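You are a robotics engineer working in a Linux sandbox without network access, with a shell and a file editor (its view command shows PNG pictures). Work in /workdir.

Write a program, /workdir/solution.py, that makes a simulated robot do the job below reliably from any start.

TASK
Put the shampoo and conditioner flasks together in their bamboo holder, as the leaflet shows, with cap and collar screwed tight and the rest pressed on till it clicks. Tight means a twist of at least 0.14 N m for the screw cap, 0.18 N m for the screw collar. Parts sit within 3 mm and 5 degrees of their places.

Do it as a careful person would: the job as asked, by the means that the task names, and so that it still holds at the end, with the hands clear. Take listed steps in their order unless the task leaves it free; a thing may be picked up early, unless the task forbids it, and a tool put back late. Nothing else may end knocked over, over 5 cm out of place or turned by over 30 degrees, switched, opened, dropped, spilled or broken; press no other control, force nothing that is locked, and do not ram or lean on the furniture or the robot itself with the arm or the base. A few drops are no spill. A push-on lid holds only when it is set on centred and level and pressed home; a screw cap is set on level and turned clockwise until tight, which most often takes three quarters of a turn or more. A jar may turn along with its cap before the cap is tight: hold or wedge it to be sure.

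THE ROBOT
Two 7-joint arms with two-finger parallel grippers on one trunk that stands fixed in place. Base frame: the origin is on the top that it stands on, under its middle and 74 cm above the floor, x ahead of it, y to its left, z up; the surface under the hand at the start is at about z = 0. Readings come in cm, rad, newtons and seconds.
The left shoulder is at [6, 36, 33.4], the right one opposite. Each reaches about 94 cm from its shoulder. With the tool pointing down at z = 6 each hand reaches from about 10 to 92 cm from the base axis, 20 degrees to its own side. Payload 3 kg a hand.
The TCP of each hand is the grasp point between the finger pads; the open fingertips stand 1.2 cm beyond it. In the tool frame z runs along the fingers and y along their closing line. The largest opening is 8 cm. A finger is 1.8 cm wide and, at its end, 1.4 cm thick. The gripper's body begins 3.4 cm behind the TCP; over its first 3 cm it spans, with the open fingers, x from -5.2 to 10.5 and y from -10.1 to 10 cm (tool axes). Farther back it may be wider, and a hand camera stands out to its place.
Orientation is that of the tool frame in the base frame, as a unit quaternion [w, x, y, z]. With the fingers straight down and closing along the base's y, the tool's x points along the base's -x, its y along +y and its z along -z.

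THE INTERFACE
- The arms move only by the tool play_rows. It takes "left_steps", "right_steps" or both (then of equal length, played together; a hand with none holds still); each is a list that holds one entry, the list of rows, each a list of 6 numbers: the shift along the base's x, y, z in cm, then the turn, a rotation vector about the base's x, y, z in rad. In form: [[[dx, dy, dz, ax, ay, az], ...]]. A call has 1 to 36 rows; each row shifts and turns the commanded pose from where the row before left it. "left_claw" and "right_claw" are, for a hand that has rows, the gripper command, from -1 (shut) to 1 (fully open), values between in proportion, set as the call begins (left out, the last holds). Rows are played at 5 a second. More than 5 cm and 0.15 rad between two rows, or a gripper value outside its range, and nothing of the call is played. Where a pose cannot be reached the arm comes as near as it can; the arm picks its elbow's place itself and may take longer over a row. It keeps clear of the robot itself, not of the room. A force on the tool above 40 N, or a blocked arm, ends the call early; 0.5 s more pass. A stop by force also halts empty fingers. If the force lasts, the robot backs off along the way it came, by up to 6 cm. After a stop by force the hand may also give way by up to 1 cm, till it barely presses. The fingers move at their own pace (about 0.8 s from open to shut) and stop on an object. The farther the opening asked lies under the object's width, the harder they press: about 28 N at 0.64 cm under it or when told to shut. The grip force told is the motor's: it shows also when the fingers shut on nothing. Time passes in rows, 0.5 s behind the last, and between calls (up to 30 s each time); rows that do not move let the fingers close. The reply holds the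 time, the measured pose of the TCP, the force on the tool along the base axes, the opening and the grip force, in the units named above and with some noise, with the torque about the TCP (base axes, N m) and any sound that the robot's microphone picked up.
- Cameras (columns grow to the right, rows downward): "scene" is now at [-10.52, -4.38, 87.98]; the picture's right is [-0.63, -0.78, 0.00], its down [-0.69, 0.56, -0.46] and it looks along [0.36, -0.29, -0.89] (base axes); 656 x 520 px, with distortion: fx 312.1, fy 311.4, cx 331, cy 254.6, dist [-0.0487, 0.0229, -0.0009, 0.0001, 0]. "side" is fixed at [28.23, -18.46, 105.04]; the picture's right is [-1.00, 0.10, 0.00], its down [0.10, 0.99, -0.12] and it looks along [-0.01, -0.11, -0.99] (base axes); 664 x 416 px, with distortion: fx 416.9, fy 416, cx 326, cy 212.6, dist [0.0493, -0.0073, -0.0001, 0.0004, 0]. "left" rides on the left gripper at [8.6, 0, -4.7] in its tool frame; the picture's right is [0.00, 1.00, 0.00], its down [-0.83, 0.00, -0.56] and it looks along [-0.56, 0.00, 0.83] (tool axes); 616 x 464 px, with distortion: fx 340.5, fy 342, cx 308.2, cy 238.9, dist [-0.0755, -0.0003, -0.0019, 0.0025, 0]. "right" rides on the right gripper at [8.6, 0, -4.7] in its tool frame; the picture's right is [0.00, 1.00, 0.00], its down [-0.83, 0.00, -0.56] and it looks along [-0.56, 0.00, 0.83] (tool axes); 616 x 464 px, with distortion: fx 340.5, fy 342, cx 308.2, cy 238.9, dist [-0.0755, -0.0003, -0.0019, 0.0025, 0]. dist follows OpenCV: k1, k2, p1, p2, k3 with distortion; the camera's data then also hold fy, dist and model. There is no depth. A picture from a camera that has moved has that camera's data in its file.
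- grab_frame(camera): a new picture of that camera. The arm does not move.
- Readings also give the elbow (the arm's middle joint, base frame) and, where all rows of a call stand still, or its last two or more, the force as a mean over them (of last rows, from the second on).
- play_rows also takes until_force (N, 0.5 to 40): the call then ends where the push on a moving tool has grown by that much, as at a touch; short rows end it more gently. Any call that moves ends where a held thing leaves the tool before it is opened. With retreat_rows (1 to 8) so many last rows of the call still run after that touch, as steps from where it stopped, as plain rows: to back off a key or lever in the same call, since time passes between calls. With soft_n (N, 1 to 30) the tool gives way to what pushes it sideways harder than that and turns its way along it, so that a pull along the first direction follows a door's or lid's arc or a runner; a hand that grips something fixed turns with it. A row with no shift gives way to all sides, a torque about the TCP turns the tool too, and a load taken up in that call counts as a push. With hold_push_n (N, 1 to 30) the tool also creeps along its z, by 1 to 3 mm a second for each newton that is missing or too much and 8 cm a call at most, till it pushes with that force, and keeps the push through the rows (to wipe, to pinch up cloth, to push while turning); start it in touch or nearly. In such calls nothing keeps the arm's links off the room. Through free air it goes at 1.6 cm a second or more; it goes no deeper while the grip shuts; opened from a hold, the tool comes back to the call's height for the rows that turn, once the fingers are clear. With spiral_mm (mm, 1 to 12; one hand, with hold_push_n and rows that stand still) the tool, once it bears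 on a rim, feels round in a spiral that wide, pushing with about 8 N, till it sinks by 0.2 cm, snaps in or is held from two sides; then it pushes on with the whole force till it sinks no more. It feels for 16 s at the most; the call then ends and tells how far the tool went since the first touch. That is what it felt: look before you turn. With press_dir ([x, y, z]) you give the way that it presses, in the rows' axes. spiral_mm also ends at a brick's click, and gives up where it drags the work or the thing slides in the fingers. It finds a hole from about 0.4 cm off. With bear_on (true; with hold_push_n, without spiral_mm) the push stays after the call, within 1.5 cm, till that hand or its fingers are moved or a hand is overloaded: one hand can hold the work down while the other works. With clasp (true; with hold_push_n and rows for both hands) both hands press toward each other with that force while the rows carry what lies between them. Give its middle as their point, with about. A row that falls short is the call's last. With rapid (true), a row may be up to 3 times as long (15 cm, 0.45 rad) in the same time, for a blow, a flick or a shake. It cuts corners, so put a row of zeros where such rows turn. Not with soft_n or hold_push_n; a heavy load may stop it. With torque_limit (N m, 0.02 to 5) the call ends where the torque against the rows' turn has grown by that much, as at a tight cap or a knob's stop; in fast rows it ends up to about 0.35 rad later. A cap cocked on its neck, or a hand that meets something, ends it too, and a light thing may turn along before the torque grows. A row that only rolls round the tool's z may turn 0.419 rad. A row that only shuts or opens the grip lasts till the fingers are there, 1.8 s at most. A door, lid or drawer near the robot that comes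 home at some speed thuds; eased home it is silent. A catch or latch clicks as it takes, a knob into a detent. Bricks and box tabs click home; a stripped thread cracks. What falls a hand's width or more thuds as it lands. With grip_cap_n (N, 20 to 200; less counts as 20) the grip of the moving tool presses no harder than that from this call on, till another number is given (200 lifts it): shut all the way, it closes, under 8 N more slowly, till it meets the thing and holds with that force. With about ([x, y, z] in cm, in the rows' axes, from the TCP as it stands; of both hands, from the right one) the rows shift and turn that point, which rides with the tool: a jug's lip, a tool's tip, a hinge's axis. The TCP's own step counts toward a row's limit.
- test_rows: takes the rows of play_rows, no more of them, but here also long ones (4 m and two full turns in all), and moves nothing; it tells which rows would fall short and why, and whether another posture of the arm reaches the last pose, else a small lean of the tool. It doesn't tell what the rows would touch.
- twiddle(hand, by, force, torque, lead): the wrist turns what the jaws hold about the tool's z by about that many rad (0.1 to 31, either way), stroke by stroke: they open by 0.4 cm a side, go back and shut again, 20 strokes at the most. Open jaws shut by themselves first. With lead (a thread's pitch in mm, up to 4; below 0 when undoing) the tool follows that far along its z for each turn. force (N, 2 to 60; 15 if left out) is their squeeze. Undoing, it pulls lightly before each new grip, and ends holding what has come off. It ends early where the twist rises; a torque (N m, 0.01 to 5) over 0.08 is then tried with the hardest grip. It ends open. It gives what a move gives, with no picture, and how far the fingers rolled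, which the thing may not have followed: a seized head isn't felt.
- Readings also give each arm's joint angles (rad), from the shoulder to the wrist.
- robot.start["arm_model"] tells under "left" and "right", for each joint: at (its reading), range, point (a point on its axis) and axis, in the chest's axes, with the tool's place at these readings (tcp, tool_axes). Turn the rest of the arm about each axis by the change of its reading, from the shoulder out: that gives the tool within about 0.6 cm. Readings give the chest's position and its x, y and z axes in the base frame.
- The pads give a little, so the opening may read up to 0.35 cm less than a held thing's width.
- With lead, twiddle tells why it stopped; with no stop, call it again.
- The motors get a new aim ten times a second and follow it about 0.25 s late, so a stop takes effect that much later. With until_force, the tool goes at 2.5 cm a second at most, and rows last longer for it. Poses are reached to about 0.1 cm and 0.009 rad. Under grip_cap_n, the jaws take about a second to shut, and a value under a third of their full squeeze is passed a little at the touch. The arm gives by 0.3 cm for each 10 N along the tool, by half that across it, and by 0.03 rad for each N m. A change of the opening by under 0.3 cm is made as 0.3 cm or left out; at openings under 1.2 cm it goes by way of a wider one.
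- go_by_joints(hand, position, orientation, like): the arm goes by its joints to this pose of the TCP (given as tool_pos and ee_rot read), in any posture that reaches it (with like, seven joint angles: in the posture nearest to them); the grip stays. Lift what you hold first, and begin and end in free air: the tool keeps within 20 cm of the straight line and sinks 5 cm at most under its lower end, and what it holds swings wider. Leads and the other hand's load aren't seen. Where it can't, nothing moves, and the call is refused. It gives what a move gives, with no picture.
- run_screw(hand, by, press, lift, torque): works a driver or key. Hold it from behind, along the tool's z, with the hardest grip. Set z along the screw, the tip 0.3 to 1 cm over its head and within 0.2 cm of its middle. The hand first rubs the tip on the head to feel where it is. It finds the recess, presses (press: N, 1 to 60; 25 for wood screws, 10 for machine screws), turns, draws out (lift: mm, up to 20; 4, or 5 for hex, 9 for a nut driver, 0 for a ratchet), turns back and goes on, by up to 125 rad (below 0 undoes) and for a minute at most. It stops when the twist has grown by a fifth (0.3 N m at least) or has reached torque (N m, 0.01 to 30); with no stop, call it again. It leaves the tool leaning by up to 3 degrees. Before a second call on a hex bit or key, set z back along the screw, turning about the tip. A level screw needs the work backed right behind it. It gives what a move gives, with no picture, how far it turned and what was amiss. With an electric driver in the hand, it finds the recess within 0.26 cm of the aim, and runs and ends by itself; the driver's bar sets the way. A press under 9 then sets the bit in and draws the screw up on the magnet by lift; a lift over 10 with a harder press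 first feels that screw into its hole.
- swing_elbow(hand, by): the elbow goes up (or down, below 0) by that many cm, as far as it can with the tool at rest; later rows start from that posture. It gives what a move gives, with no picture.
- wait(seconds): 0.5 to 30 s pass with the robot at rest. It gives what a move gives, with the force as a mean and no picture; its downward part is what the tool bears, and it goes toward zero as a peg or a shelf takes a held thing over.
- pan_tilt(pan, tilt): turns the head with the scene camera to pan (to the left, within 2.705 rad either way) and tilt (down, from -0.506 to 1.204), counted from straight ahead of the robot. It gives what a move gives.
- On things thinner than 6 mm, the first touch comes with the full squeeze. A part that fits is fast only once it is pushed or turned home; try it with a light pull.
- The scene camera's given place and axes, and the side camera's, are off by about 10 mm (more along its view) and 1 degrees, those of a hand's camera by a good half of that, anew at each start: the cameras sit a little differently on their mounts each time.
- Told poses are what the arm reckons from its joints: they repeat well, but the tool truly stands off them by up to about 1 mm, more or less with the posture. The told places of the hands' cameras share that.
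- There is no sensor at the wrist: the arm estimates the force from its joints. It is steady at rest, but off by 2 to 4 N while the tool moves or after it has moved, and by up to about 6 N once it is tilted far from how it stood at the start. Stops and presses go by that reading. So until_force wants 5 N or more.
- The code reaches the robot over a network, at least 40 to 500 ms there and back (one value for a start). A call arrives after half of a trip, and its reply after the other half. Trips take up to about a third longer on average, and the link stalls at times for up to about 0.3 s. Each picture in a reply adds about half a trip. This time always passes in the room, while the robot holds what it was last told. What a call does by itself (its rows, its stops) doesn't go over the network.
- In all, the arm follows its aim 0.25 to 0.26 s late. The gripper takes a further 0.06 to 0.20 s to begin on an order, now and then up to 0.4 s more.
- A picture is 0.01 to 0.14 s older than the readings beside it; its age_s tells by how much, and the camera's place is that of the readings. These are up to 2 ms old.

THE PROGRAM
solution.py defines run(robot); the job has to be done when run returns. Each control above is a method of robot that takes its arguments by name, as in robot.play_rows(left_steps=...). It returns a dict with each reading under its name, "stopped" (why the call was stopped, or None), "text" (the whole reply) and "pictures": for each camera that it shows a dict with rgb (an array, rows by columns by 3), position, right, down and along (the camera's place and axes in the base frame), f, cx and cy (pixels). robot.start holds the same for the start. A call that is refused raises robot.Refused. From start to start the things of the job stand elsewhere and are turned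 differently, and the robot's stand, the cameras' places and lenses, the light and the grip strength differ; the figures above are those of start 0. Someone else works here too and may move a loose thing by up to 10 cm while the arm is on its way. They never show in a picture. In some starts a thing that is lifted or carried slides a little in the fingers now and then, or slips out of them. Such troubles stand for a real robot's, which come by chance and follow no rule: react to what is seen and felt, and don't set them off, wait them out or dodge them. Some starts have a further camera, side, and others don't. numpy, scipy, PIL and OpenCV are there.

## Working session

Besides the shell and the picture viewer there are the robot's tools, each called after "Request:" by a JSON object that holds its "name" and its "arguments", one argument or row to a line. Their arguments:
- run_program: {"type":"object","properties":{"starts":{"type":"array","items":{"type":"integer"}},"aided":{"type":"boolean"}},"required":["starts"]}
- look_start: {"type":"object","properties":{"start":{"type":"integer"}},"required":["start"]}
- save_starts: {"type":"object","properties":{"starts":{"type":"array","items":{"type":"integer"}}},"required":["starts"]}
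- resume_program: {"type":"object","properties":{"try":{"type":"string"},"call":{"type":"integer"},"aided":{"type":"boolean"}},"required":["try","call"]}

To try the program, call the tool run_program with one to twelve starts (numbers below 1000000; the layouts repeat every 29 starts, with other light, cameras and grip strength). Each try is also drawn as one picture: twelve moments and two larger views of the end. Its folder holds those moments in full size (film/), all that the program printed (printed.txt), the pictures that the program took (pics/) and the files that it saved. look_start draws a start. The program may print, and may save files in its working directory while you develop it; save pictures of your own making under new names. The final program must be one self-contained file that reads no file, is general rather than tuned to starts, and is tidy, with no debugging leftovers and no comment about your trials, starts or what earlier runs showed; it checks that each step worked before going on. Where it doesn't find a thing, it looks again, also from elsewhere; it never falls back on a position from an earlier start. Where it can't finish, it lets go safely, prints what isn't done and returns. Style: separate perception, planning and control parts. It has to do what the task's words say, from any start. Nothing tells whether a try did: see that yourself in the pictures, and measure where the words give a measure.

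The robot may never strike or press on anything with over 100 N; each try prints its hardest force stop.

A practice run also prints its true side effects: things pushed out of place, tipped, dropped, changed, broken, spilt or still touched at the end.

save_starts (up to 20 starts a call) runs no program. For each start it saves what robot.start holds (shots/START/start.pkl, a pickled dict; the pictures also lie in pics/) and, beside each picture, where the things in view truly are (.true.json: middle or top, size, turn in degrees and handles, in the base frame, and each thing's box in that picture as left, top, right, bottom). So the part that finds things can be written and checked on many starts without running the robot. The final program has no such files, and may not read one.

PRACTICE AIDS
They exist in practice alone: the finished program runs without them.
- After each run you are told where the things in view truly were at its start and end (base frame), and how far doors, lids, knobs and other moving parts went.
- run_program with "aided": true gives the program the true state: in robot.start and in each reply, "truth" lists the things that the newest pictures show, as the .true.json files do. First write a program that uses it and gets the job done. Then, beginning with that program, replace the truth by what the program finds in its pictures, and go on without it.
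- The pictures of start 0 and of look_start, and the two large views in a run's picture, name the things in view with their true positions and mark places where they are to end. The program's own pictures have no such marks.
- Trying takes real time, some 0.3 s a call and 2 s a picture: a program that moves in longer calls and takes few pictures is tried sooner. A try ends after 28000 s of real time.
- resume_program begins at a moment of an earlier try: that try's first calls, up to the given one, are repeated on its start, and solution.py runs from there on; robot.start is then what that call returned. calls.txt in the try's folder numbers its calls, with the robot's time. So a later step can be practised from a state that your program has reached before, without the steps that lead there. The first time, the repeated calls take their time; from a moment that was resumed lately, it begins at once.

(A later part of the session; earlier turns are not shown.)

View /tmp/a.png

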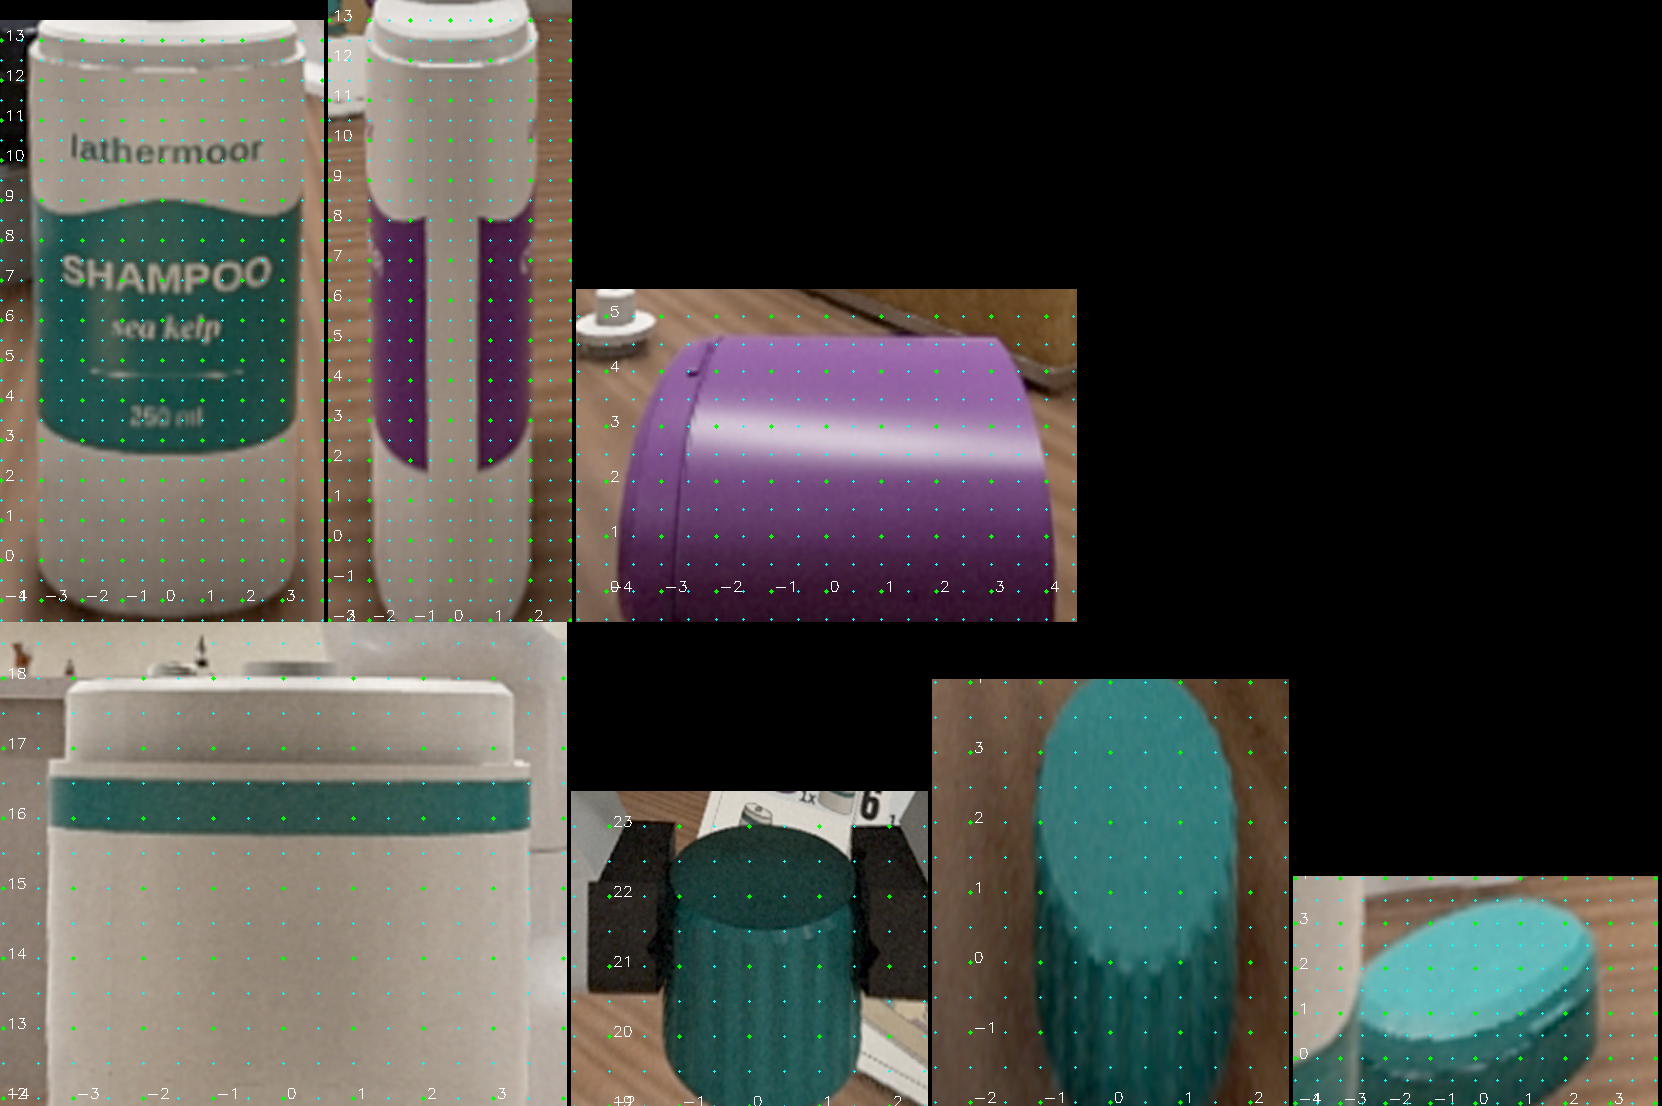

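```bash
cd /workdir; ls; ls dev; wc -l dev/*.py; cat dev/k_geom.py dev/k_arm.py
```

```text
dev
list.py
pics
runs
shots
solution.py
start0
ba.py
explore2.py
explore_base.py
fake.py
k_arm.py
k_coll.py
k_geom.py
kin0.py
rect.py
x_phys.py
x_phys2.py
x_phys3.py
x_rig.py
   32 dev/ba.py
   84 dev/explore2.py
   38 dev/explore_base.py
   22 dev/fake.py
  106 dev/k_arm.py
  193 dev/k_coll.py
   79 dev/k_geom.py
   41 dev/kin0.py
   30 dev/rect.py
   40 dev/x_phys.py
   35 dev/x_phys2.py
   54 dev/x_phys3.py
   69 dev/x_rig.py
  823 total
import math
import time

import cv2
import numpy as np
from scipy.optimize import least_squares
from scipy.spatial.transform import Rotation

PI = math.pi
UP = np.array([0.0, 0.0, 1.0])
HANDS = ("left", "right")


# --------------------------------------------------------------------------
# Geometry (cm, rad; a pose is a 4 x 4 matrix)
# --------------------------------------------------------------------------

def unit(v):
    v = np.asarray(v, float)
    return v / (np.linalg.norm(v, axis=-1, keepdims=True) + 1e-12)


def pose(position=(0, 0, 0), rotation=None):
    T = np.eye(4)
    T[:3, 3] = position
    if rotation is not None:
        T[:3, :3] = rotation
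    return T


def turn(rotvec):
    return Rotation.from_rotvec(rotvec).as_matrix()


def rotvec_of(R):
    return Rotation.from_matrix(R).as_rotvec()


def yawed(angle):
    return turn([0, 0, angle])


def inverse(T):
    return pose(-T[:3, :3].T @ T[:3, 3], T[:3, :3].T)


def apply(T, points):
    return np.asarray(points, float) @ T[:3, :3].T + T[:3, 3]


def shifted(T, shift):
    return pose(T[:3, 3] + shift, T[:3, :3])


def backed(T, distance):
    """The tool pose T drawn back along its own z."""
    return shifted(T, -distance * T[:3, 2])


def pose_gap(A, B):
    """Shift and turn (base axes) that take pose A to pose B."""
    return np.r_[B[:3, 3] - A[:3, 3], rotvec_of(B[:3, :3] @ A[:3, :3].T)]


def stepped(T, gap):
    return pose(T[:3, 3] + gap[:3], turn(gap[3:]) @ T[:3, :3])


def tilt_of(T):
    return math.acos(np.clip(T[2, 2], -1, 1))


def heading_of(T):
    return math.atan2(T[1, 0], T[0, 0])


def tool_down(heading):
    """Tool orientation with the fingers down and the camera looking along heading."""
    return yawed(heading) @ np.diag([-1.0, 1.0, -1.0])


# --------------------------------------------------------------------------
# Planning: arm kinematics. The left arm is the mirror image of the right one.
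# --------------------------------------------------------------------------

LINKS = [(0, 33.4, 0), (0, 0, -PI / 2), (0, 31.6, PI / 2), (8.25, 0, PI / 2),
         (-8.25, 38.4, -PI / 2), (0, 0, PI / 2), (8.8, 0, PI / 2)]   # a, d, alpha
JOINT_SIGN = np.array([1, 1, 1, -1, 1, -1, 1.0])
JOINT_ZERO = np.array([0, 0, 0, 0, 0, PI, PI / 4])
JOINT_LOW = np.array([-2.862, -1.728, -2.862, 0.105, -2.862, -0.576, -3.648])
JOINT_HIGH = np.array([2.862, 1.728, 2.862, 3.037, 2.862, 3.124, 2.077])
ARM_BASE = pose([6, -36, 0])
WRIST_TO_TCP = pose([0, 0, 20.71], yawed(3 * PI / 4))
MIRROR = np.diag([1.0, -1, 1, 1])


def link_step(index, angle):
    a, d, alpha = LINKS[index]
    ca, sa, c, s = math.cos(alpha), math.sin(alpha), np.cos(angle), np.sin(angle)
    T = np.zeros(np.shape(angle) + (4, 4))
    T[..., 0, 0], T[..., 0, 1], T[..., 0, 3] = c, -s, a
    T[..., 1, 0], T[..., 1, 1], T[..., 1, 2], T[..., 1, 3] = s * ca, c * ca, -sa, -sa * d
    T[..., 2, 0], T[..., 2, 1], T[..., 2, 2], T[..., 2, 3] = s * sa, c * sa, ca, ca * d
    T[..., 3, 3] = 1
    return T


def link_frames(hand, joints):
    """Frames (n, 9, 4, 4) of the base, the seven links and the tool for n postures."""
    angles = np.atleast_2d(joints) * JOINT_SIGN + JOINT_ZERO
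    frames = [np.broadcast_to(ARM_BASE, (len(angles), 4, 4))]
    for i in range(7):
        frames.append(frames[-1] @ link_step(i, angles[:, i]))
    frames.append(frames[-1] @ WRIST_TO_TCP)
    frames = np.stack(frames, 1)
    if hand == "left":
        frames = MIRROR @ frames
        frames[:, 8] = frames[:, 8] @ MIRROR
    return frames


def tool_at(hand, joints):
    return link_frames(hand, joints)[0, 8]


def joint_room(joints):
    return np.minimum(joints - JOINT_LOW, JOINT_HIGH - joints).min(-1)


def postures(hand, T, step=0.06):
    """Postures (n, 7) that put the tool at T, sampled along the arm's spare freedom."""
    if hand == "left":
        T = MIRROR @ T @ MIRROR
    q7 = np.tile(np.arange(-2.84, 2.85, step), 2)
    branch = np.repeat([1.0, -1.0], len(q7) // 2)
    F6 = inverse(ARM_BASE) @ T @ inverse(WRIST_TO_TCP) @ np.linalg.inv(link_step(6, q7))
    R6 = F6[:, :3, :3]
    v = np.einsum("nji,nj->ni", R6, [0, 0, LINKS[0][1]] - F6[:, :3, 3])
    upper, fore, offset = LINKS[2][1], LINKS[4][1], LINKS[3][0]
    l1, l2 = math.hypot(upper, offset), math.hypot(fore, offset)
    with np.errstate(invalid="ignore", divide="ignore"):
        inner = np.arccos((l1 ** 2 + l2 ** 2 - (v ** 2).sum(1)) / (2 * l1 * l2))
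        q4 = inner - PI - math.atan2(offset, upper) - math.atan2(offset, fore)
        sx = offset - offset * np.cos(q4) - upper * np.sin(q4)
        sz = -fore + offset * np.sin(q4) - upper * np.cos(q4)
        q6 = np.arctan2(v[:, 0], v[:, 1]) + branch * np.arccos(sz / np.hypot(v[:, 0], v[:, 1]))
        q6 = (q6 + 1) % (2 * PI) - 1
        q5 = np.arctan2(v[:, 2] / sx, (v[:, 0] * np.cos(q6) - v[:, 1] * np.sin(q6)) / sx)
    ok = np.isfinite(q5)
    q4, q5, q6, q7 = q4[ok], q5[ok], q6[ok], q7[ok]
    R3 = R6[ok] @ (link_step(3, q4) @ link_step(4, q5) @ link_step(5, q6))[:, :3, :3].transpose(0, 2, 1)
    found = []
    for s in (1, -1):
        found.append(np.c_[np.arctan2(s * R3[:, 1, 2], s * R3[:, 0, 2]), s * np.arccos(np.clip(R3[:, 2, 2], -1, 1)),
                           np.arctan2(s * R3[:, 2, 1], -s * R3[:, 2, 0]), q4, q5, q6, q7])
    joints = (np.vstack(found) - JOINT_ZERO) * JOINT_SIGN
    return joints[joint_room(joints) > 0]


def follow(hand, joints, target, spacing=2.0):
    """Postures along the tool's straight way to target, or None where the joints give out."""
    start = tool_at(hand, joints)
    gap = pose_gap(start, target)
    count = max(1, math.ceil(max(np.linalg.norm(gap[:3]) / spacing, np.linalg.norm(gap[3:]) / 0.12)))
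    sign = JOINT_SIGN * (-1 if hand == "left" else 1)
    weight = np.r_[np.full(3, 0.03), np.ones(3)]
    way, q = [], np.array(joints, float)
    for k in range(1, count + 1):
        goal = stepped(start, gap * k / count)
        for _ in range(8):
            frames = link_frames(hand, q)[0]
            error = pose_gap(frames[8], goal) * weight
            if np.abs(error).max() < 2e-3:
                break
            axes = frames[1:8, :3, 2] * sign[:, None]
            J = np.c_[np.cross(axes, frames[8, :3, 3] - frames[1:8, :3, 3]), axes].T * weight[:, None]
            room = np.minimum(q - JOINT_LOW, JOINT_HIGH - q)
            ease = np.clip(room / 0.25, 0.05, 1) ** 2
            q = q + ease * (J.T @ np.linalg.solve((J * ease) @ J.T + 1e-4 * np.eye(6), error))
        else:
            return None
        if joint_room(q) < 0.02:
            return None
        way.append(q)
    return np.array(way)
```

```bash
cd /workdir; cat dev/k_coll.py dev/x_rig.py
```

```text
# --------------------------------------------------------------------------
# Planning: free space. The robot is a set of spheres, things are rounded boxes.
# --------------------------------------------------------------------------

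ARM_SPHERES = np.array([   # link, x, y, z, radius
    (0, 0, 0, 4, 8.5), (0, -5.5, 0, 3, 9), (1, 0, 0, -18, 6.3), (1, 0, 0, -11, 6.3), (1, 0, -3, -4, 6.3),
    (1, 0, -7.5, 0, 6), (2, 0, 0, 2, 6), (2, 0, 0, 7.5, 6), (2, 0, -6, 3, 6), (2, 0, -12, 0, 6), (2, 0, -17, 0, 6),
    (3, 0, 0, -10, 6), (3, 0, 0, -6, 5), (3, 8, 6, 0, 5.5), (3, 8, 2, 0, 5.5),
    (4, 0, 0, 2, 5.5), (4, 0, 0, 6, 5.5), (4, -8, 6, 0, 5.5), (4, -8, 9.5, 0, 6),
    (5, 0, 0, -22, 6), (5, 0, 5, -18, 5), (5, 0, 8, -14, 3.3), (5, 0, 9, -9, 3.5), (5, 0, 9.5, -5, 3.7),
    (5, 0, 7.5, 0, 5.8), (5, 0, 4.5, 0, 5.5), (6, 0, 0, 0, 5), (6, 8.5, -1, 0, 5), (6, 8, 3.5, 0, 5.2),
    (7, 0, 0, 7, 4.8), (7, 3, 3, 8, 3), (7, 5, 5, 8.5, 2.6)], float)
SPHERE_LINK = ARM_SPHERES[:, 0].astype(int)
TRUNK = SPHERE_LINK <= 2
FOREARM = SPHERE_LINK >= 5
FINGER_REACH = 1.2      # fingertips beyond the TCP
PALM_DEPTH = 3.4        # gripper body behind the TCP
WIDEST = 8.0


def spheres_in(low, high, radius):
    """Spheres (n, 4) that fill a box."""
    axes = []
    for a, b in zip(low, high):
        count = math.ceil((b - a - 2 * radius) / (1.3 * radius) - 1e-6) + 1
        axes.append(np.linspace(a + radius, b - radius, count) if count > 1 else [(a + b) / 2])
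    centres = np.stack(np.meshgrid(*axes, indexing="ij"), -1).reshape(-1, 3)
    return np.c_[centres, np.full(len(centres), radius)]


HAND_SPHERES = np.vstack([
    spheres_in((-2.1, -10.3, -6.0), (2.1, 10.3, -PALM_DEPTH), 1.3),
    spheres_in((-3.1, -10.4, -11.0), (3.1, 10.4, -4.8), 3.1),
    spheres_in((-5.4, -2.1, -7.9), (-3.0, 2.1, -3.6), 1.2),
    [(8.9, 0, -5.4, 2.3), (6.0, 0, -6.8, 1.4), (4.0, 0, -7.6, 1.4)]])


def tool_spheres(opening, load=None):
    """Spheres of the gripper, and of what it carries, in the tool frame."""
    half = opening / 2
    fingers = [(x, side * (half + y), z, r) for side in (-1, 1) for x in (-0.3, 0.3)
               for y, z, r in ((0.7, 0.5, 0.7), (0.8, -0.5, 0.8), (1.4, -1.6, 0.8), (1.8, -2.8, 0.9))]
    return np.vstack([fingers, HAND_SPHERES] + ([] if load is None else [load]))


def placed_spheres(frames, spheres):
    return spheres[:, :3] @ frames[..., :3, :3].swapaxes(-1, -2) + frames[..., None, :3, 3]


def arm_spheres(frames):
    local = np.c_[ARM_SPHERES[:, 1:4], np.ones(len(ARM_SPHERES))]
    return np.einsum("nsij,sj->nsi", frames[:, SPHERE_LINK, :3, :], local)


class Solid:
    """A box whose edges along its z are rounded."""

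    def __init__(self, T, half, corner=0.0):
        self.T, self.corner = T, corner
        self.half = np.array(half, float) - [corner, corner, 0]

    def distance(self, points):
        d = np.abs((points - self.T[:3, 3]) @ self.T[:3, :3]) - self.half
        x, y, z = d[..., 0], d[..., 1], d[..., 2]
        flat = np.hypot(np.maximum(x, 0), np.maximum(y, 0)) + np.minimum(np.maximum(x, y), 0) - self.corner
        return np.hypot(np.maximum(flat, 0), np.maximum(z, 0)) + np.minimum(np.maximum(flat, z), 0)


CAMERA_MAST = [Solid(pose([0, 0, 4]), (5, 5, 4.5), 5), Solid(pose([-2.3, -0.3, 9.7]), (9.5, 3.8, 2.2), 0.5),
               Solid(pose([-7, 0, 46], turn([0, -0.16, 0])), (3, 2.7, 37), 1),
               Solid(pose([-10, 0, 86]), (11, 11, 9), 11)]
ARM_FEET = [Solid(pose([4, y, 7]), (13, 9.7, 7), 8) for y in (-36, 36)]


class Space:
    """What one hand has to keep clear of: the table, things, the mast and the other arm."""

    def __init__(self, hand, solids, other_joints=None):
        self.hand, self.solids, self.other = hand, solids + CAMERA_MAST, None
        if other_joints is not None:
            frames = link_frames(other_hand(hand), other_joints)
            tool = np.array([(0, y, -6, 6.0) for y in (-6, 0, 6)] + [(7, 0, -5, 4.5), (0, 0, 0, 6)])
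            self.other = np.vstack([np.c_[arm_spheres(frames)[0], ARM_SPHERES[:, 4]],
                                    np.c_[placed_spheres(frames[0, 8], tool), tool[:, 3]]])

    def gap(self, centres, radii, solids, table):
        gap = (centres[..., 2] - radii).min(-1) + table
        for solid in solids:
            gap = np.minimum(gap, (solid.distance(centres) - radii).min(-1))
        return gap

    def tool_gap(self, poses, tool, table=0.0):
        """Clearance of the tool alone at each pose; table is how deep it may dip into the table's margin."""
        return self.gap(placed_spheres(poses, tool), tool[:, 3], self.solids + ARM_FEET, table)

    def arm_gap(self, joints):
        """Clearance of the arm's links in each posture, less a margin for their coarse model."""
        frames = link_frames(self.hand, joints)
        centres, radii = arm_spheres(frames), ARM_SPHERES[:, 4]
        gap = self.gap(centres[:, ~TRUNK], radii[~TRUNK], self.solids, 0.0) - 0.7
        tool = np.array([(0, y, -7, 3.5) for y in (-7, 0, 7)] + [(8.9, 0, -5.4, 2.3), (0, 0, -1, 4)])
        outer = np.concatenate([centres[:, FOREARM], placed_spheres(frames[:, 8], tool)], 1)
        outer_radii = np.r_[radii[FOREARM], tool[:, 3]]
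        apart = np.linalg.norm(outer[:, :, None] - centres[:, None, TRUNK], axis=-1)
        gap = np.minimum(gap, (apart - outer_radii[:, None] - radii[TRUNK]).min((1, 2)) - 1.0)
        if self.other is not None:
            moving = np.concatenate([centres[:, ~TRUNK], outer[:, -len(tool):]], 1)
            apart = np.linalg.norm(moving[:, :, None] - self.other[:, :3], axis=-1)
            moving_radii = np.r_[radii[~TRUNK], tool[:, 3]]
            gap = np.minimum(gap, (apart - moving_radii[:, None] - self.other[:, 3]).min((1, 2)) - 2.0)
        return gap

    def full_gap(self, joints, tool, table=0.0):
        return np.minimum(self.arm_gap(joints), self.tool_gap(link_frames(self.hand, joints)[:, 8], tool, table))


def other_hand(hand):
    return "right" if hand == "left" else "left"


EASY_POSTURE = np.array([0.2, 0.0, 0.0, 2.1, 0.0, 1.1, -0.785])
POSTURE_WEIGHT = np.array([0.1, 0.15, 0.45, 0.05, 0.25, 0.05, 0.03])


def posture_cost(joints):
    """How awkward postures are: far from the easy one, or near a joint's end."""
    room = np.minimum(joints - JOINT_LOW, JOINT_HIGH - joints)
    return ((joints - EASY_POSTURE) ** 2) @ POSTURE_WEIGHT + (np.maximum(0, 1 - room / 0.45) ** 2).sum(-1) * 3


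def best_postures(space, T, count=1, near=None):
    """The easiest clear postures for a tool pose, with their costs."""
    joints = postures(space.hand, T)
    joints = joints[joint_room(joints) > 0.09]
    cost = posture_cost(joints)
    if near is not None:
        cost = cost + 0.15 * ((joints - near) ** 2).sum(-1)
    order = np.argsort(cost)[:48:2]
    if not len(order):
        return []
    gap = space.arm_gap(joints[order])
    cost = cost[order] + np.maximum(0, 3 - gap) * 0.3
    ranked = [(cost[i], joints[order[i]]) for i in np.argsort(cost) if gap[i] > 0.3]
    return ranked[:count]


def plan_route(space, start, goal, tool, margin=2.5):
    """Postures that lead from start to goal by straight moves of the joints, or None."""
    ends = np.array([start, goal])
    end_gap = np.minimum(space.full_gap(ends, tool) - 0.25, margin)
    end_place = link_frames(space.hand, ends)[:, 8, :3, 3]

    def clear(a, b):
        way = np.linspace(a, b, max(3, int(np.abs(a - b).max() / 0.035)))
        for part in (way[2::5], way):
            places = link_frames(space.hand, part)[:, 8, :3, 3]
            away = np.linalg.norm(places[:, None] - end_place, axis=-1)
            if (space.full_gap(part, tool) < np.minimum((end_gap + 0.12 * away).min(1), margin)).any():
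                return False
        return True

    if clear(start, goal):
        return [goal]
    random = np.random.default_rng(0)
    trees = [[(start, None)], [(goal, None)]]
    for attempt in range(400):
        grown, other = trees[attempt % 2], trees[1 - attempt % 2]
        share = random.uniform(0, 0.6)
        aim = (1 - share) * grown[0][0] + share * other[0][0] + random.normal(0, 0.1 + attempt / 500, 7)
        aim[[1, 3]] -= random.uniform(0, 0.5, 2)
        aim = np.clip(aim, JOINT_LOW + 0.15, JOINT_HIGH - 0.15)
        if not 12 < tool_at(space.hand, aim)[2, 3] < 60:
            continue
        parent = min(grown, key=lambda node: np.linalg.norm(node[0] - aim))
        if not clear(parent[0], aim):
            continue
        grown.append((aim, parent))
        partner = min(other, key=lambda node: np.linalg.norm(node[0] - aim))
        if clear(aim, partner[0]):
            halves = []
            for node in (grown[-1], partner) if attempt % 2 == 0 else (partner, grown[-1]):
                halves.append([])
                while node is not None:
                    halves[-1].append(node[0])
                    node = node[1]
            way, route = halves[0][::-1] + halves[1], [0]
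            while route[-1] < len(way) - 1:
                route.append(next(k for k in range(len(way) - 1, route[-1], -1)
                                  if k == route[-1] + 1 or clear(way[route[-1]], way[k])))
            return [way[k] for k in route[1:]]
    return None

def brief(r,h):
    extra=[l for l in r['text'].split('\n') if not l.startswith(('left','right','chest','head ','head,','t:','stopped in'))]
    return f"t={r['t']} p={r[h+'_tool_pos']} F={r[h+'_ft_force']} M={r[h+'_torque']} open={r[h+'_opening']} g={r[h+'_grip_force']} stop={(r['stopped'] or '')[:75]} {extra}"
class Rig:
    def __init__(s,robot): s.r=robot; s.last=robot.start; s.truth={}; s.note(robot.start)
    def note(s,r):
        t=r.get('truth') or []
        for a in (t['things'] if isinstance(t,dict) else t): s.truth[a['name']]=a
    def q(s,h): return np.array(s.last[h+'_joint angles'],float)
    def T(s,h):
        q=s.last[h+'_ee_rot']; return pose(s.last[h+'_tool_pos'],Rotation.from_quat([q[1],q[2],q[3],q[0]]).as_matrix())
    def call(s,name,**k):
        r=getattr(s.r,name)(**k); s.note(r)
        if 'left_tool_pos' in r: s.last=r
        return r
    def line(s,h,T,step=3.,rstep=.13,still=0,**k):
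        g=pose_gap(s.T(h),T); n=max(1,math.ceil(max(np.linalg.norm(g[:3])/step,np.linalg.norm(g[3:])/rstep)))
        rows=[(g/n).tolist()]*n+[[0.]*6]*still
        for i in range(0,len(rows),36):
            r=s.call('play_rows',**{h+'_steps':[rows[i:i+36]]},**k)
            if r['stopped']: break
        return r
    def still(s,h,n=2,**k): return s.call('play_rows',**{h+'_steps':[[[0.]*6]*n]},**k)
    def claw(s,h,w,n=1,**k): return s.still(h,n,**{h+'_claw':w/4-1},**k)
    def go(s,h,q):
        T=tool_at(h,q); x,y,z,w=Rotation.from_matrix(T[:3,:3]).as_quat()
        return s.call('go_by_joints',hand=h,position=T[:3,3].tolist(),orientation=[float(v) for v in (w,x,y,z)],like=[float(v) for v in q])
    def go_split(s,h,q,depth=0):
        a=s.q(h)
        try: return s.go(h,q)
        except s.r.Refused as e:
            P=link_frames(h,np.linspace(a,q,9))[:,8,:3,3]
            print('REFUSED',e,a.round(2),q.round(2),P.round(0).tolist())
            if depth>2: raise
            s.go_split(h,(a+q)/2,depth+1); return s.go_split(h,q,depth+1)
    def solids(s,skip=()):
        out=[]
        for n,t in s.truth.items():
            if n in skip: continue
            size=np.array(t['size'])/2; c=0
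            if n=='leaflet':
                B=pose(t['centre'][:2]+[0],yawed(math.radians(t['yaw'])))
                out.append(Solid(B@pose([0,-9.65,0],turn([-0.47,0,0]))@pose([0,6,14.85]),(21,6,14.85))); continue
            if t['tilt']>45: size=np.array([size[0],size[2],2.1])
            elif n not in('leaflet','flask holder'): c=size[1]*.9
            out.append(Solid(pose(t['centre'],yawed(math.radians(t['yaw']))),size,c))
        return out
    def space(s,h,skip=()): return Space(h,s.solids(skip),s.q(other_hand(h)))
    def travel(s,h,q,tool,skip=()):
        route=plan_route(s.space(h,skip),s.q(h),q,tool)
        if route is None: raise RuntimeError('no route')
        for w in route: r=s.go_split(h,w)
        return r
    def show(s,*names):
        for n in names:
            t=s.truth[n]; print('   TRUTH',n,t['centre'],t['yaw'],t['tilt'],t['foot_top_z'])
    def choose(s,h,poses,tool,skip,back=8):
        sp=s.space(h,skip); best=None; why=[]
        for T in poses:
            gap=sp.tool_gap(np.array([backed(T,d) for d in np.linspace(0,back,5)]),tool,2).min()
            if gap<0.3: why.append(round(gap,1)); continue
            for c,q in best_postures(sp,T):
                w=follow(h,q,backed(T,back))
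                if w is None or sp.arm_gap(w).min()<0.3: continue
                c+=max(0,2-gap)
                if best is None or c<best[0]: best=(c,T,w[-1])
        if best is None: print(why)
        return best[1:]
```

```bash
cd /workdir; cat dev/x_phys3.py; cat dev/fake.py; cat dev/ba.py
```

```text
def run(robot):
    g=Rig(robot); h='right'
    g.call('grab_frame',camera='scene'); g.call('grab_frame',camera='side'); print(list(g.truth))
    g.truth.setdefault('inner vial',dict(centre=[40.9,-26.4,15.2],size=[3.1,3.1,4.7],yaw=0,tilt=0,foot_top_z=[12.8,17.5]))
    H=g.truth['flask holder']; TH=pose(H['centre'][:2]+[0],yawed(math.radians(H['yaw'])))
    def at(n): t=g.truth[n]; return np.array(t['centre'][:2]+[t['foot_top_z'][0]]),math.radians(t['yaw'])
    def pick(n,z,w,heads,lift=8):
        p,yaw=at(n); tool=tool_spheres(w+1.6)
        T,q=g.choose(h,[pose(p+[0,0,z],tool_down(yaw+a)) for a in heads],tool,[n])
        g.claw(h,min(8,w+1.6)); g.travel(h,q,tool); g.call('grab_frame',camera=h)
        g.line(h,T,still=1); r=g.claw(h,0); print('grip',n,brief(r,h))
        r=g.line(h,backed(T,lift),still=1); print('lifted',brief(r,h))
    def carry(n,p,yaw,heads,length,rad,back=4):
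        tool=tool_spheres(g.last[h+'_opening'],spheres_in((-rad,-rad,-1),(rad,rad,length),rad))
        T,q=g.choose(h,[pose(p,tool_down(yaw+a)) for a in heads],tool_spheres(3),[n,'shampoo flask','conditioner flask','inner vial','neck plug','nozzle insert'],back)
        g.travel(h,q,tool,[n]); g.line(h,backed(T,back),still=2); g.call('grab_frame',camera=h); g.show(n); return T
    ROUND=np.arange(12)*PI/6
    g.line(h,shifted(g.T(h),[0,0,-6.1]),still=1)
    r=g.call('twiddle',hand=h,by=8,force=20,torque=.25,lead=3); print('twiddle',brief(r,h))
    g.line(h,backed(g.T(h),6)); g.call('grab_frame',camera=h); g.show('screw collar','conditioner flask','flask holder')
    ALL=['shampoo flask','conditioner flask','inner vial','neck plug','nozzle insert','screw cap','screw collar']
    al=math.radians(42)
    for n,par,hh,L in (('oval compartment','shampoo flask',2.8,5.4),('tall flask top','conditioner flask',4.2,6.4)):
        t=g.truth[n]; P=pose(t['centre'],yawed(math.radians(t['yaw']))@turn([PI/2,0,0]))@pose([0,0,-L/2])
        z=np.array([0,-math.cos(al),-math.sin(al)]); x=np.array([0,math.sin(al),-math.cos(al)])
        Gs=[pose([0,0,hh],np.c_[s*x,np.cross(z,s*x),z]) for s in (1,)]
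        T,q=g.choose(h,[P@G for G in Gs],tool_spheres(8),[n]); G=inverse(P)@T
        g.claw(h,8); g.travel(h,q,tool_spheres(8)); g.call('grab_frame',camera=h)
        g.line(h,T,still=1); r=g.claw(h,0); print('grip',n,brief(r,h))
        r=g.line(h,shifted(T,[0,0,12]),still=1); print('lifted',brief(r,h)); g.call('grab_frame',camera=h); g.show(n)
        p,yaw=at(par); sp=g.space(h,[n]+ALL); best=None
        for a in (0,PI):
            T=pose(p+[0,0,12.7],yawed(yaw+a))@G
            if sp.tool_gap(T[None],tool_spheres(8))[0]<.5: continue
            for c,q in best_postures(sp,shifted(T,[0,0,6])):
                print(a,c,q.round(2))
                if best is None or c<best[0]: best=c,q,T
        c,q,T=best
        g.travel(h,q,tool_spheres(6.8,np.array([[0,0,1,4.5]])),[n]); g.line(h,shifted(T,[0,0,6]),still=2); g.call('grab_frame',camera=h); g.show(n,par)
        g.line(h,shifted(T,[0,0,1.5]),step=1,still=2); g.call('grab_frame',camera=h); g.show(n,par); print('aim',T[:3,3])
        r=g.line(h,shifted(T,[0,0,-.5]),step=.3,until_force=8); print('down',brief(r,h)); g.show(n,par)
        r=g.still(h,5,hold_push_n=30,press_dir=[0,0,-1]); print('push',brief(r,h)); g.call('grab_frame',camera=h); g.show(n,par)
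        r=g.claw(h,8); g.line(h,backed(T,8)); g.call('grab_frame',camera=h); g.show(n,par,'flask holder')
    n,par='short flask top','oval compartment'
    p,yaw=at(n); t=g.truth[n]
    h0=h
    pick(n,1.7,4.2,(0,PI),lift=12)
    p,yaw=at(par); T=pose(p+[0,0,4.3+1.7],tool_down(yaw)); sp=g.space(h,[n,par]+ALL)
    c,q,T=min([(c,q,T) for a in (0,PI) for T in [pose(p+[0,0,4.3+1.7],tool_down(yaw+a))] for c,q in best_postures(sp,backed(T,4))],key=lambda e:e[0])
    g.travel(h,q,tool_spheres(4.2,np.array([[0,0,0,3.5]])),[n]); g.line(h,backed(T,4),still=2); g.call('grab_frame',camera=h); g.show(n,par); print('aim',T[:3,3])
    r=g.line(h,shifted(T,[0,0,-.8]),step=.3,until_force=8); print('down',brief(r,h)); g.show(n,par)
    r=g.still(h,5,hold_push_n=30); print('push',brief(r,h))
    r=g.claw(h,6); g.line(h,backed(T,8)); g.call('grab_frame',camera=h); g.show(n,par,'flask holder')
"""Kinematic stand-in for the robot: catches planning errors before a real try."""
import sys,json,pickle
exec(open('solution.py').read())
class Fake:
    class Refused(Exception): pass
    def __init__(s,n):
        s.start=pickle.load(open(f'shots/{n}/start.pkl','rb')); s.start['truth']=json.load(open(f'shots/{n}/pics/000_scene.true.json'))['things']
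        s.s={k:v for k,v in s.start.items() if k!='truth'}
    def set(s,h,q):
        T=tool_at(h,q); s.s[h+'_joint angles']=list(q); s.s[h+'_tool_pos']=T[:3,3].round(2).tolist(); s.s[h+'_ee_rot']=np.roll(Rotation.from_matrix(T[:3,:3]).as_quat(),1).tolist()
    def go_by_joints(s,hand,like,**k): s.set(hand,like); return dict(s.s)
    def play_rows(s,**k):
        for h in HANDS:
            if h+'_steps' in k:
                q=np.array(s.s[h+'_joint angles']); T=tool_at(h,q)
                for r in k[h+'_steps'][0]: T=stepped(T,np.array(r))
                w=follow(h,q,T)
                if w is None: print('FAKE: short'); continue
                s.set(h,w[-1])
        return dict(s.s)
    def __getattr__(s,n): return lambda **k: dict(s.s)
if __name__=='__main__': run(Fake(int(sys.argv[1])))
import sys,glob,json,itertools
exec(open('dev/k_geom.py').read())
def load(f):
    j=json.load(open(f[:-4]+'.json')); j['rgb']=cv2.imread(f)[...,::-1].copy()
    R=np.array([j['right'],j['down'],j['along']]).T; u,_,v=np.linalg.svd(R)
    j['T']=pose(j['position'],u@v); j['K']=np.array([[j['f'],0,j['cx']],[0,j['fy'],j['cy']],[0,0,1]]); j['D']=np.array(j['dist'],float)
    return j
def calib(P):
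    sift=cv2.SIFT_create(3000,contrastThreshold=0.015); F=[]
    for p in P:
        m=np.full(p['rgb'].shape[:2],255,np.uint8); m[335:,:190]=0; m[335:,425:]=0
        k,d=sift.detectAndCompute(cv2.cvtColor(p['rgb'],cv2.COLOR_RGB2GRAY),m)
        x=cv2.undistortPoints(np.array([a.pt for a in k])[:,None]-0.25,p['K'],p['D'])[:,0]; F.append((unit(np.c_[x,np.ones(len(x))]),d))
    M=[]
    for i,j in itertools.combinations(range(len(P)),2):
        if np.linalg.norm(P[i]['T'][:3,3]-P[j]['T'][:3,3])<4: continue
        mm=[a for a,b in cv2.BFMatcher().knnMatch(F[i][1],F[j][1],k=2) if a.distance<0.7*b.distance]
        if len(mm)>=5: M.append((i,j,F[i][0][[a.queryIdx for a in mm]],F[j][0][[a.trainIdx for a in mm]]))
    def res(x):
        D=pose(x[:3],turn(x[3:6])); out=[]
        for i,j,a,b in M:
            A,B=P[i]['T']@D,P[j]['T']@D; ra,rb=a@A[:3,:3].T,b@B[:3,:3].T; t=unit(B[:3,3]-A[:3,3])
            out.append((np.cross(ra,rb)@t)/np.sqrt((np.cross(ra,t)**2).sum(1)+(np.cross(rb,t)**2).sum(1))*340)
        return np.concatenate(out)
    x=np.zeros(6)
    for s in (8,3,1,0.5): x=least_squares(res,x,loss='cauchy',f_scale=s).x
    r=res(x); print(len(r),(abs(r)<1.5).sum(),np.median(abs(r[abs(r)<3])),x)
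    return pose(x[:3],turn(x[3:6]))
if __name__=='__main__':
    P=[load(f) for f in sorted(glob.glob(sys.argv[1]+'/pics/*_right.png'))[1:25]]
    np.save('/tmp/D0.npy',calib(P)); calib(P[:12]); calib(P[12:])
    calib([load(f) for f in sorted(glob.glob('runs/004_start0/pics/*_right.png'))[1:]]+P)
```

View /workdir/start0/pics/000_scene.png

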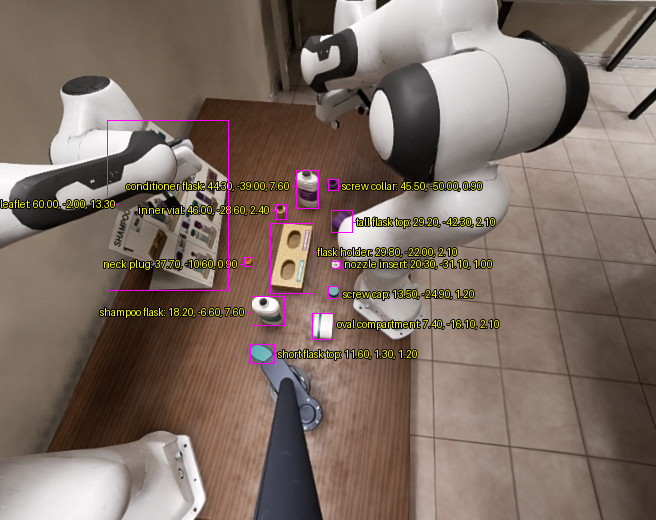

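```bash
cd /workdir; ls runs runs/*/pics | head -150; ls shots/3 shots/3/pics; cat shots/3/pics/000_scene.true.json | head -60; cat shots/3/pics/000_scene.json; cat list.py
```

```text
runs:
003_start28
004_start0
005_start0
006_start17
007_start17
008_start17
009_start17
010_start17

runs/003_start28/pics:
000_left.json
000_left.png
000_right.json
000_right.png
000_scene.json
000_scene.png
000_side.json
000_side.png

runs/004_start0/pics:
000_left.json
000_left.png
000_right.json
000_right.png
000_scene.json
000_scene.png
000_side.json
000_side.png
004_right.json
004_right.png
006_right.json
006_right.png
008_right.json
008_right.png
011_right.json
011_right.png
013_right.json
013_right.png

runs/005_start0/pics:
000_left.json
000_left.png
000_right.json
000_right.png
000_scene.json
000_scene.png
000_side.json
000_side.png
005_right.json
005_right.png
008_right.json
008_right.png
012_right.json
012_right.png
016_right.json
016_right.png
019_right.json
019_right.png
023_right.json
023_right.png
027_right.json
027_right.png
030_right.json
030_right.png
034_right.json
034_right.png
038_right.json
038_right.png
041_right.json
041_right.png
045_right.json
045_right.png
049_right.json
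049_right.png
052_right.json
052_right.png
056_right.json
056_right.png
060_right.json
060_right.png
066_right.json
066_right.png
070_right.json
070_right.png
073_right.json
073_right.png
080_right.json
080_right.png
084_right.json
084_right.png
090_right.json
090_right.png
096_right.json
096_right.png
100_right.json
100_right.png
106_right.json
106_right.png
108_right.json
108_right.png
111_right.json
111_right.png
113_right.json
113_right.png
116_right.json
116_right.png

runs/006_start17/pics:
000_left.json
000_left.png
000_right.json
000_right.png
000_scene.json
000_scene.png
000_side.json
000_side.png

runs/007_start17/pics:
000_left.json
000_left.png
000_right.json
000_right.png
000_scene.json
000_scene.png
000_side.json
000_side.png

runs/008_start17/pics:
000_left.json
000_left.png
000_right.json
000_right.png
000_scene.json
000_scene.png
000_side.json
000_side.png
007_right.json
007_right.png
016_right.json
016_right.png
022_right.json
022_right.png
026_right.json
026_right.png
034_right.json
034_right.png
041_right.json
041_right.png
046_right.json
shots/3:
pics
start.pkl

shots/3/pics:
000_left.json
000_left.png
000_left.true.json
000_right.json
000_right.png
000_right.true.json
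000_scene.json
000_scene.png
000_scene.true.json
000_side.json
000_side.png
000_side.true.json
{"time_s": 0.0, "things": [{"name": "flask holder", "centre": [33.9, 22.6, 2.1], "size": [21.0, 9.0, 4.2], "yaw": -135.0, "tilt": 0, "foot_top_z": [0.0, 4.2], "box": [328, 238, 372, 303]}, {"name": "shampoo flask", "centre": [63.3, 40.3, 7.6], "size": [6.8, 4.2, 15.1], "yaw": 41.0, "tilt": 0, "foot_top_z": [0.0, 15.1], "box": [341, 163, 355, 201]}, {"name": "conditioner flask", "centre": [21.3, 9.8, 7.6], "size": [6.8, 4.2, 15.1], "yaw": 97.0, "tilt": 0, "foot_top_z": [0.0, 15.1], "box": [354, 299, 382, 330]}, {"name": "inner vial", "centre": [20.7, 31.5, 2.4], "size": [3.1, 3.1, 4.7], "yaw": -139.0, "tilt": 0, "foot_top_z": [0.0, 4.7], "box": [299, 279, 308, 293]}, {"name": "neck plug", "centre": [35.0, 39.1, 0.9], "size": [2.3, 2.3, 1.7], "yaw": 79.0, "tilt": 0, "foot_top_z": [0.0, 1.7], "box": [305, 242, 312, 249]}, {"name": "screw cap", "centre": [41.2, 36.6, 1.2], "size": [3.0, 3.0, 2.3], "yaw": -110.0, "tilt": 0, "foot_top_z": [0.0, 2.3], "box": [320, 232, 328, 242]}, {"name": "oval compartment", "centre": [36.6, 46.5, 2.1], "size": [6.8, 4.2, 5.4], "yaw": -39.0, "tilt": 90, "foot_top_z": [0.0, 4.2], "box": [282, 221, 305, 241]}, {"name": "short flask top", "centre": [49.9, 42.0, 1.2], "size": [6.8, 4.2, 2.4], "yaw": 168.0, "tilt": 0, "foot_top_z": [0.0, 2.4], "box": [316, 206, 333, 222]}, {"name": "nozzle insert", "centre": [20.0, -4.5, 1.0], "size": [2.5, 2.5, 2.0], "yaw": -156.0, "tilt": 0, "foot_top_z": [0.0, 2.0], "box": [401, 346, 410, 355]}, {"name": "screw collar", "centre": [41.1, 16.5, 0.9], "size": [3.7, 3.7, 1.7], "yaw": -163.0, "tilt": 0, "foot_top_z": [0.0, 1.7], "box": [369, 258, 380, 269]}, {"name": "tall flask top", "centre": [13.8, 22.1, 2.1], "size": [6.8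, 4.2, 6.4], "yaw": -146.0, "tilt": 90, "foot_top_z": [0.0, 4.2], "box": [305, 308, 328, 332]}, {"name": "leaflet", "centre": [56.8, 5.3, 13.3], "size": [42.0, 19.3, 26.5], "yaw": -133.0, "tilt": 0, "foot_top_z": [0.0, 26.5], "box": [378, 153, 507, 307]}]}{"position": [-9.66, 3.9, 88.37], "right": [0.5244, -0.8515, 0.0], "down": [-0.736, -0.4533, -0.5027], "along": [0.428, 0.2636, -0.8645], "f": 296.7, "cx": 331.0, "cy": 254.6, "fy": 296.1, "dist": [-0.0487, 0.0229, -0.0009, 0.0001, 0], "model": "radial", "age_s": 0.138}import pickle,json,glob,numpy as np
for i in range(31):
    s=pickle.load(open(f'shots/{i}/start.pkl','rb'))
    th={}
    for f in glob.glob(f'shots/{i}/pics/*.true.json'):
        for t in json.load(open(f))['things']: th[t['name']]=t
    print('==',i,list(s['pictures']),s['left_tool_pos'],s['right_tool_pos'],s['head pan, tilt'], s['pictures']['scene']['position'])
    print('   '+' | '.join(f"{n.split()[0][:5]}{n.split()[-1][:3]} {t['centre'][0]:.0f},{t['centre'][1]:.0f},{t['centre'][2]} y{t['yaw']:.0f} t{t['tilt']}" for n,t in sorted(th.items())))
```

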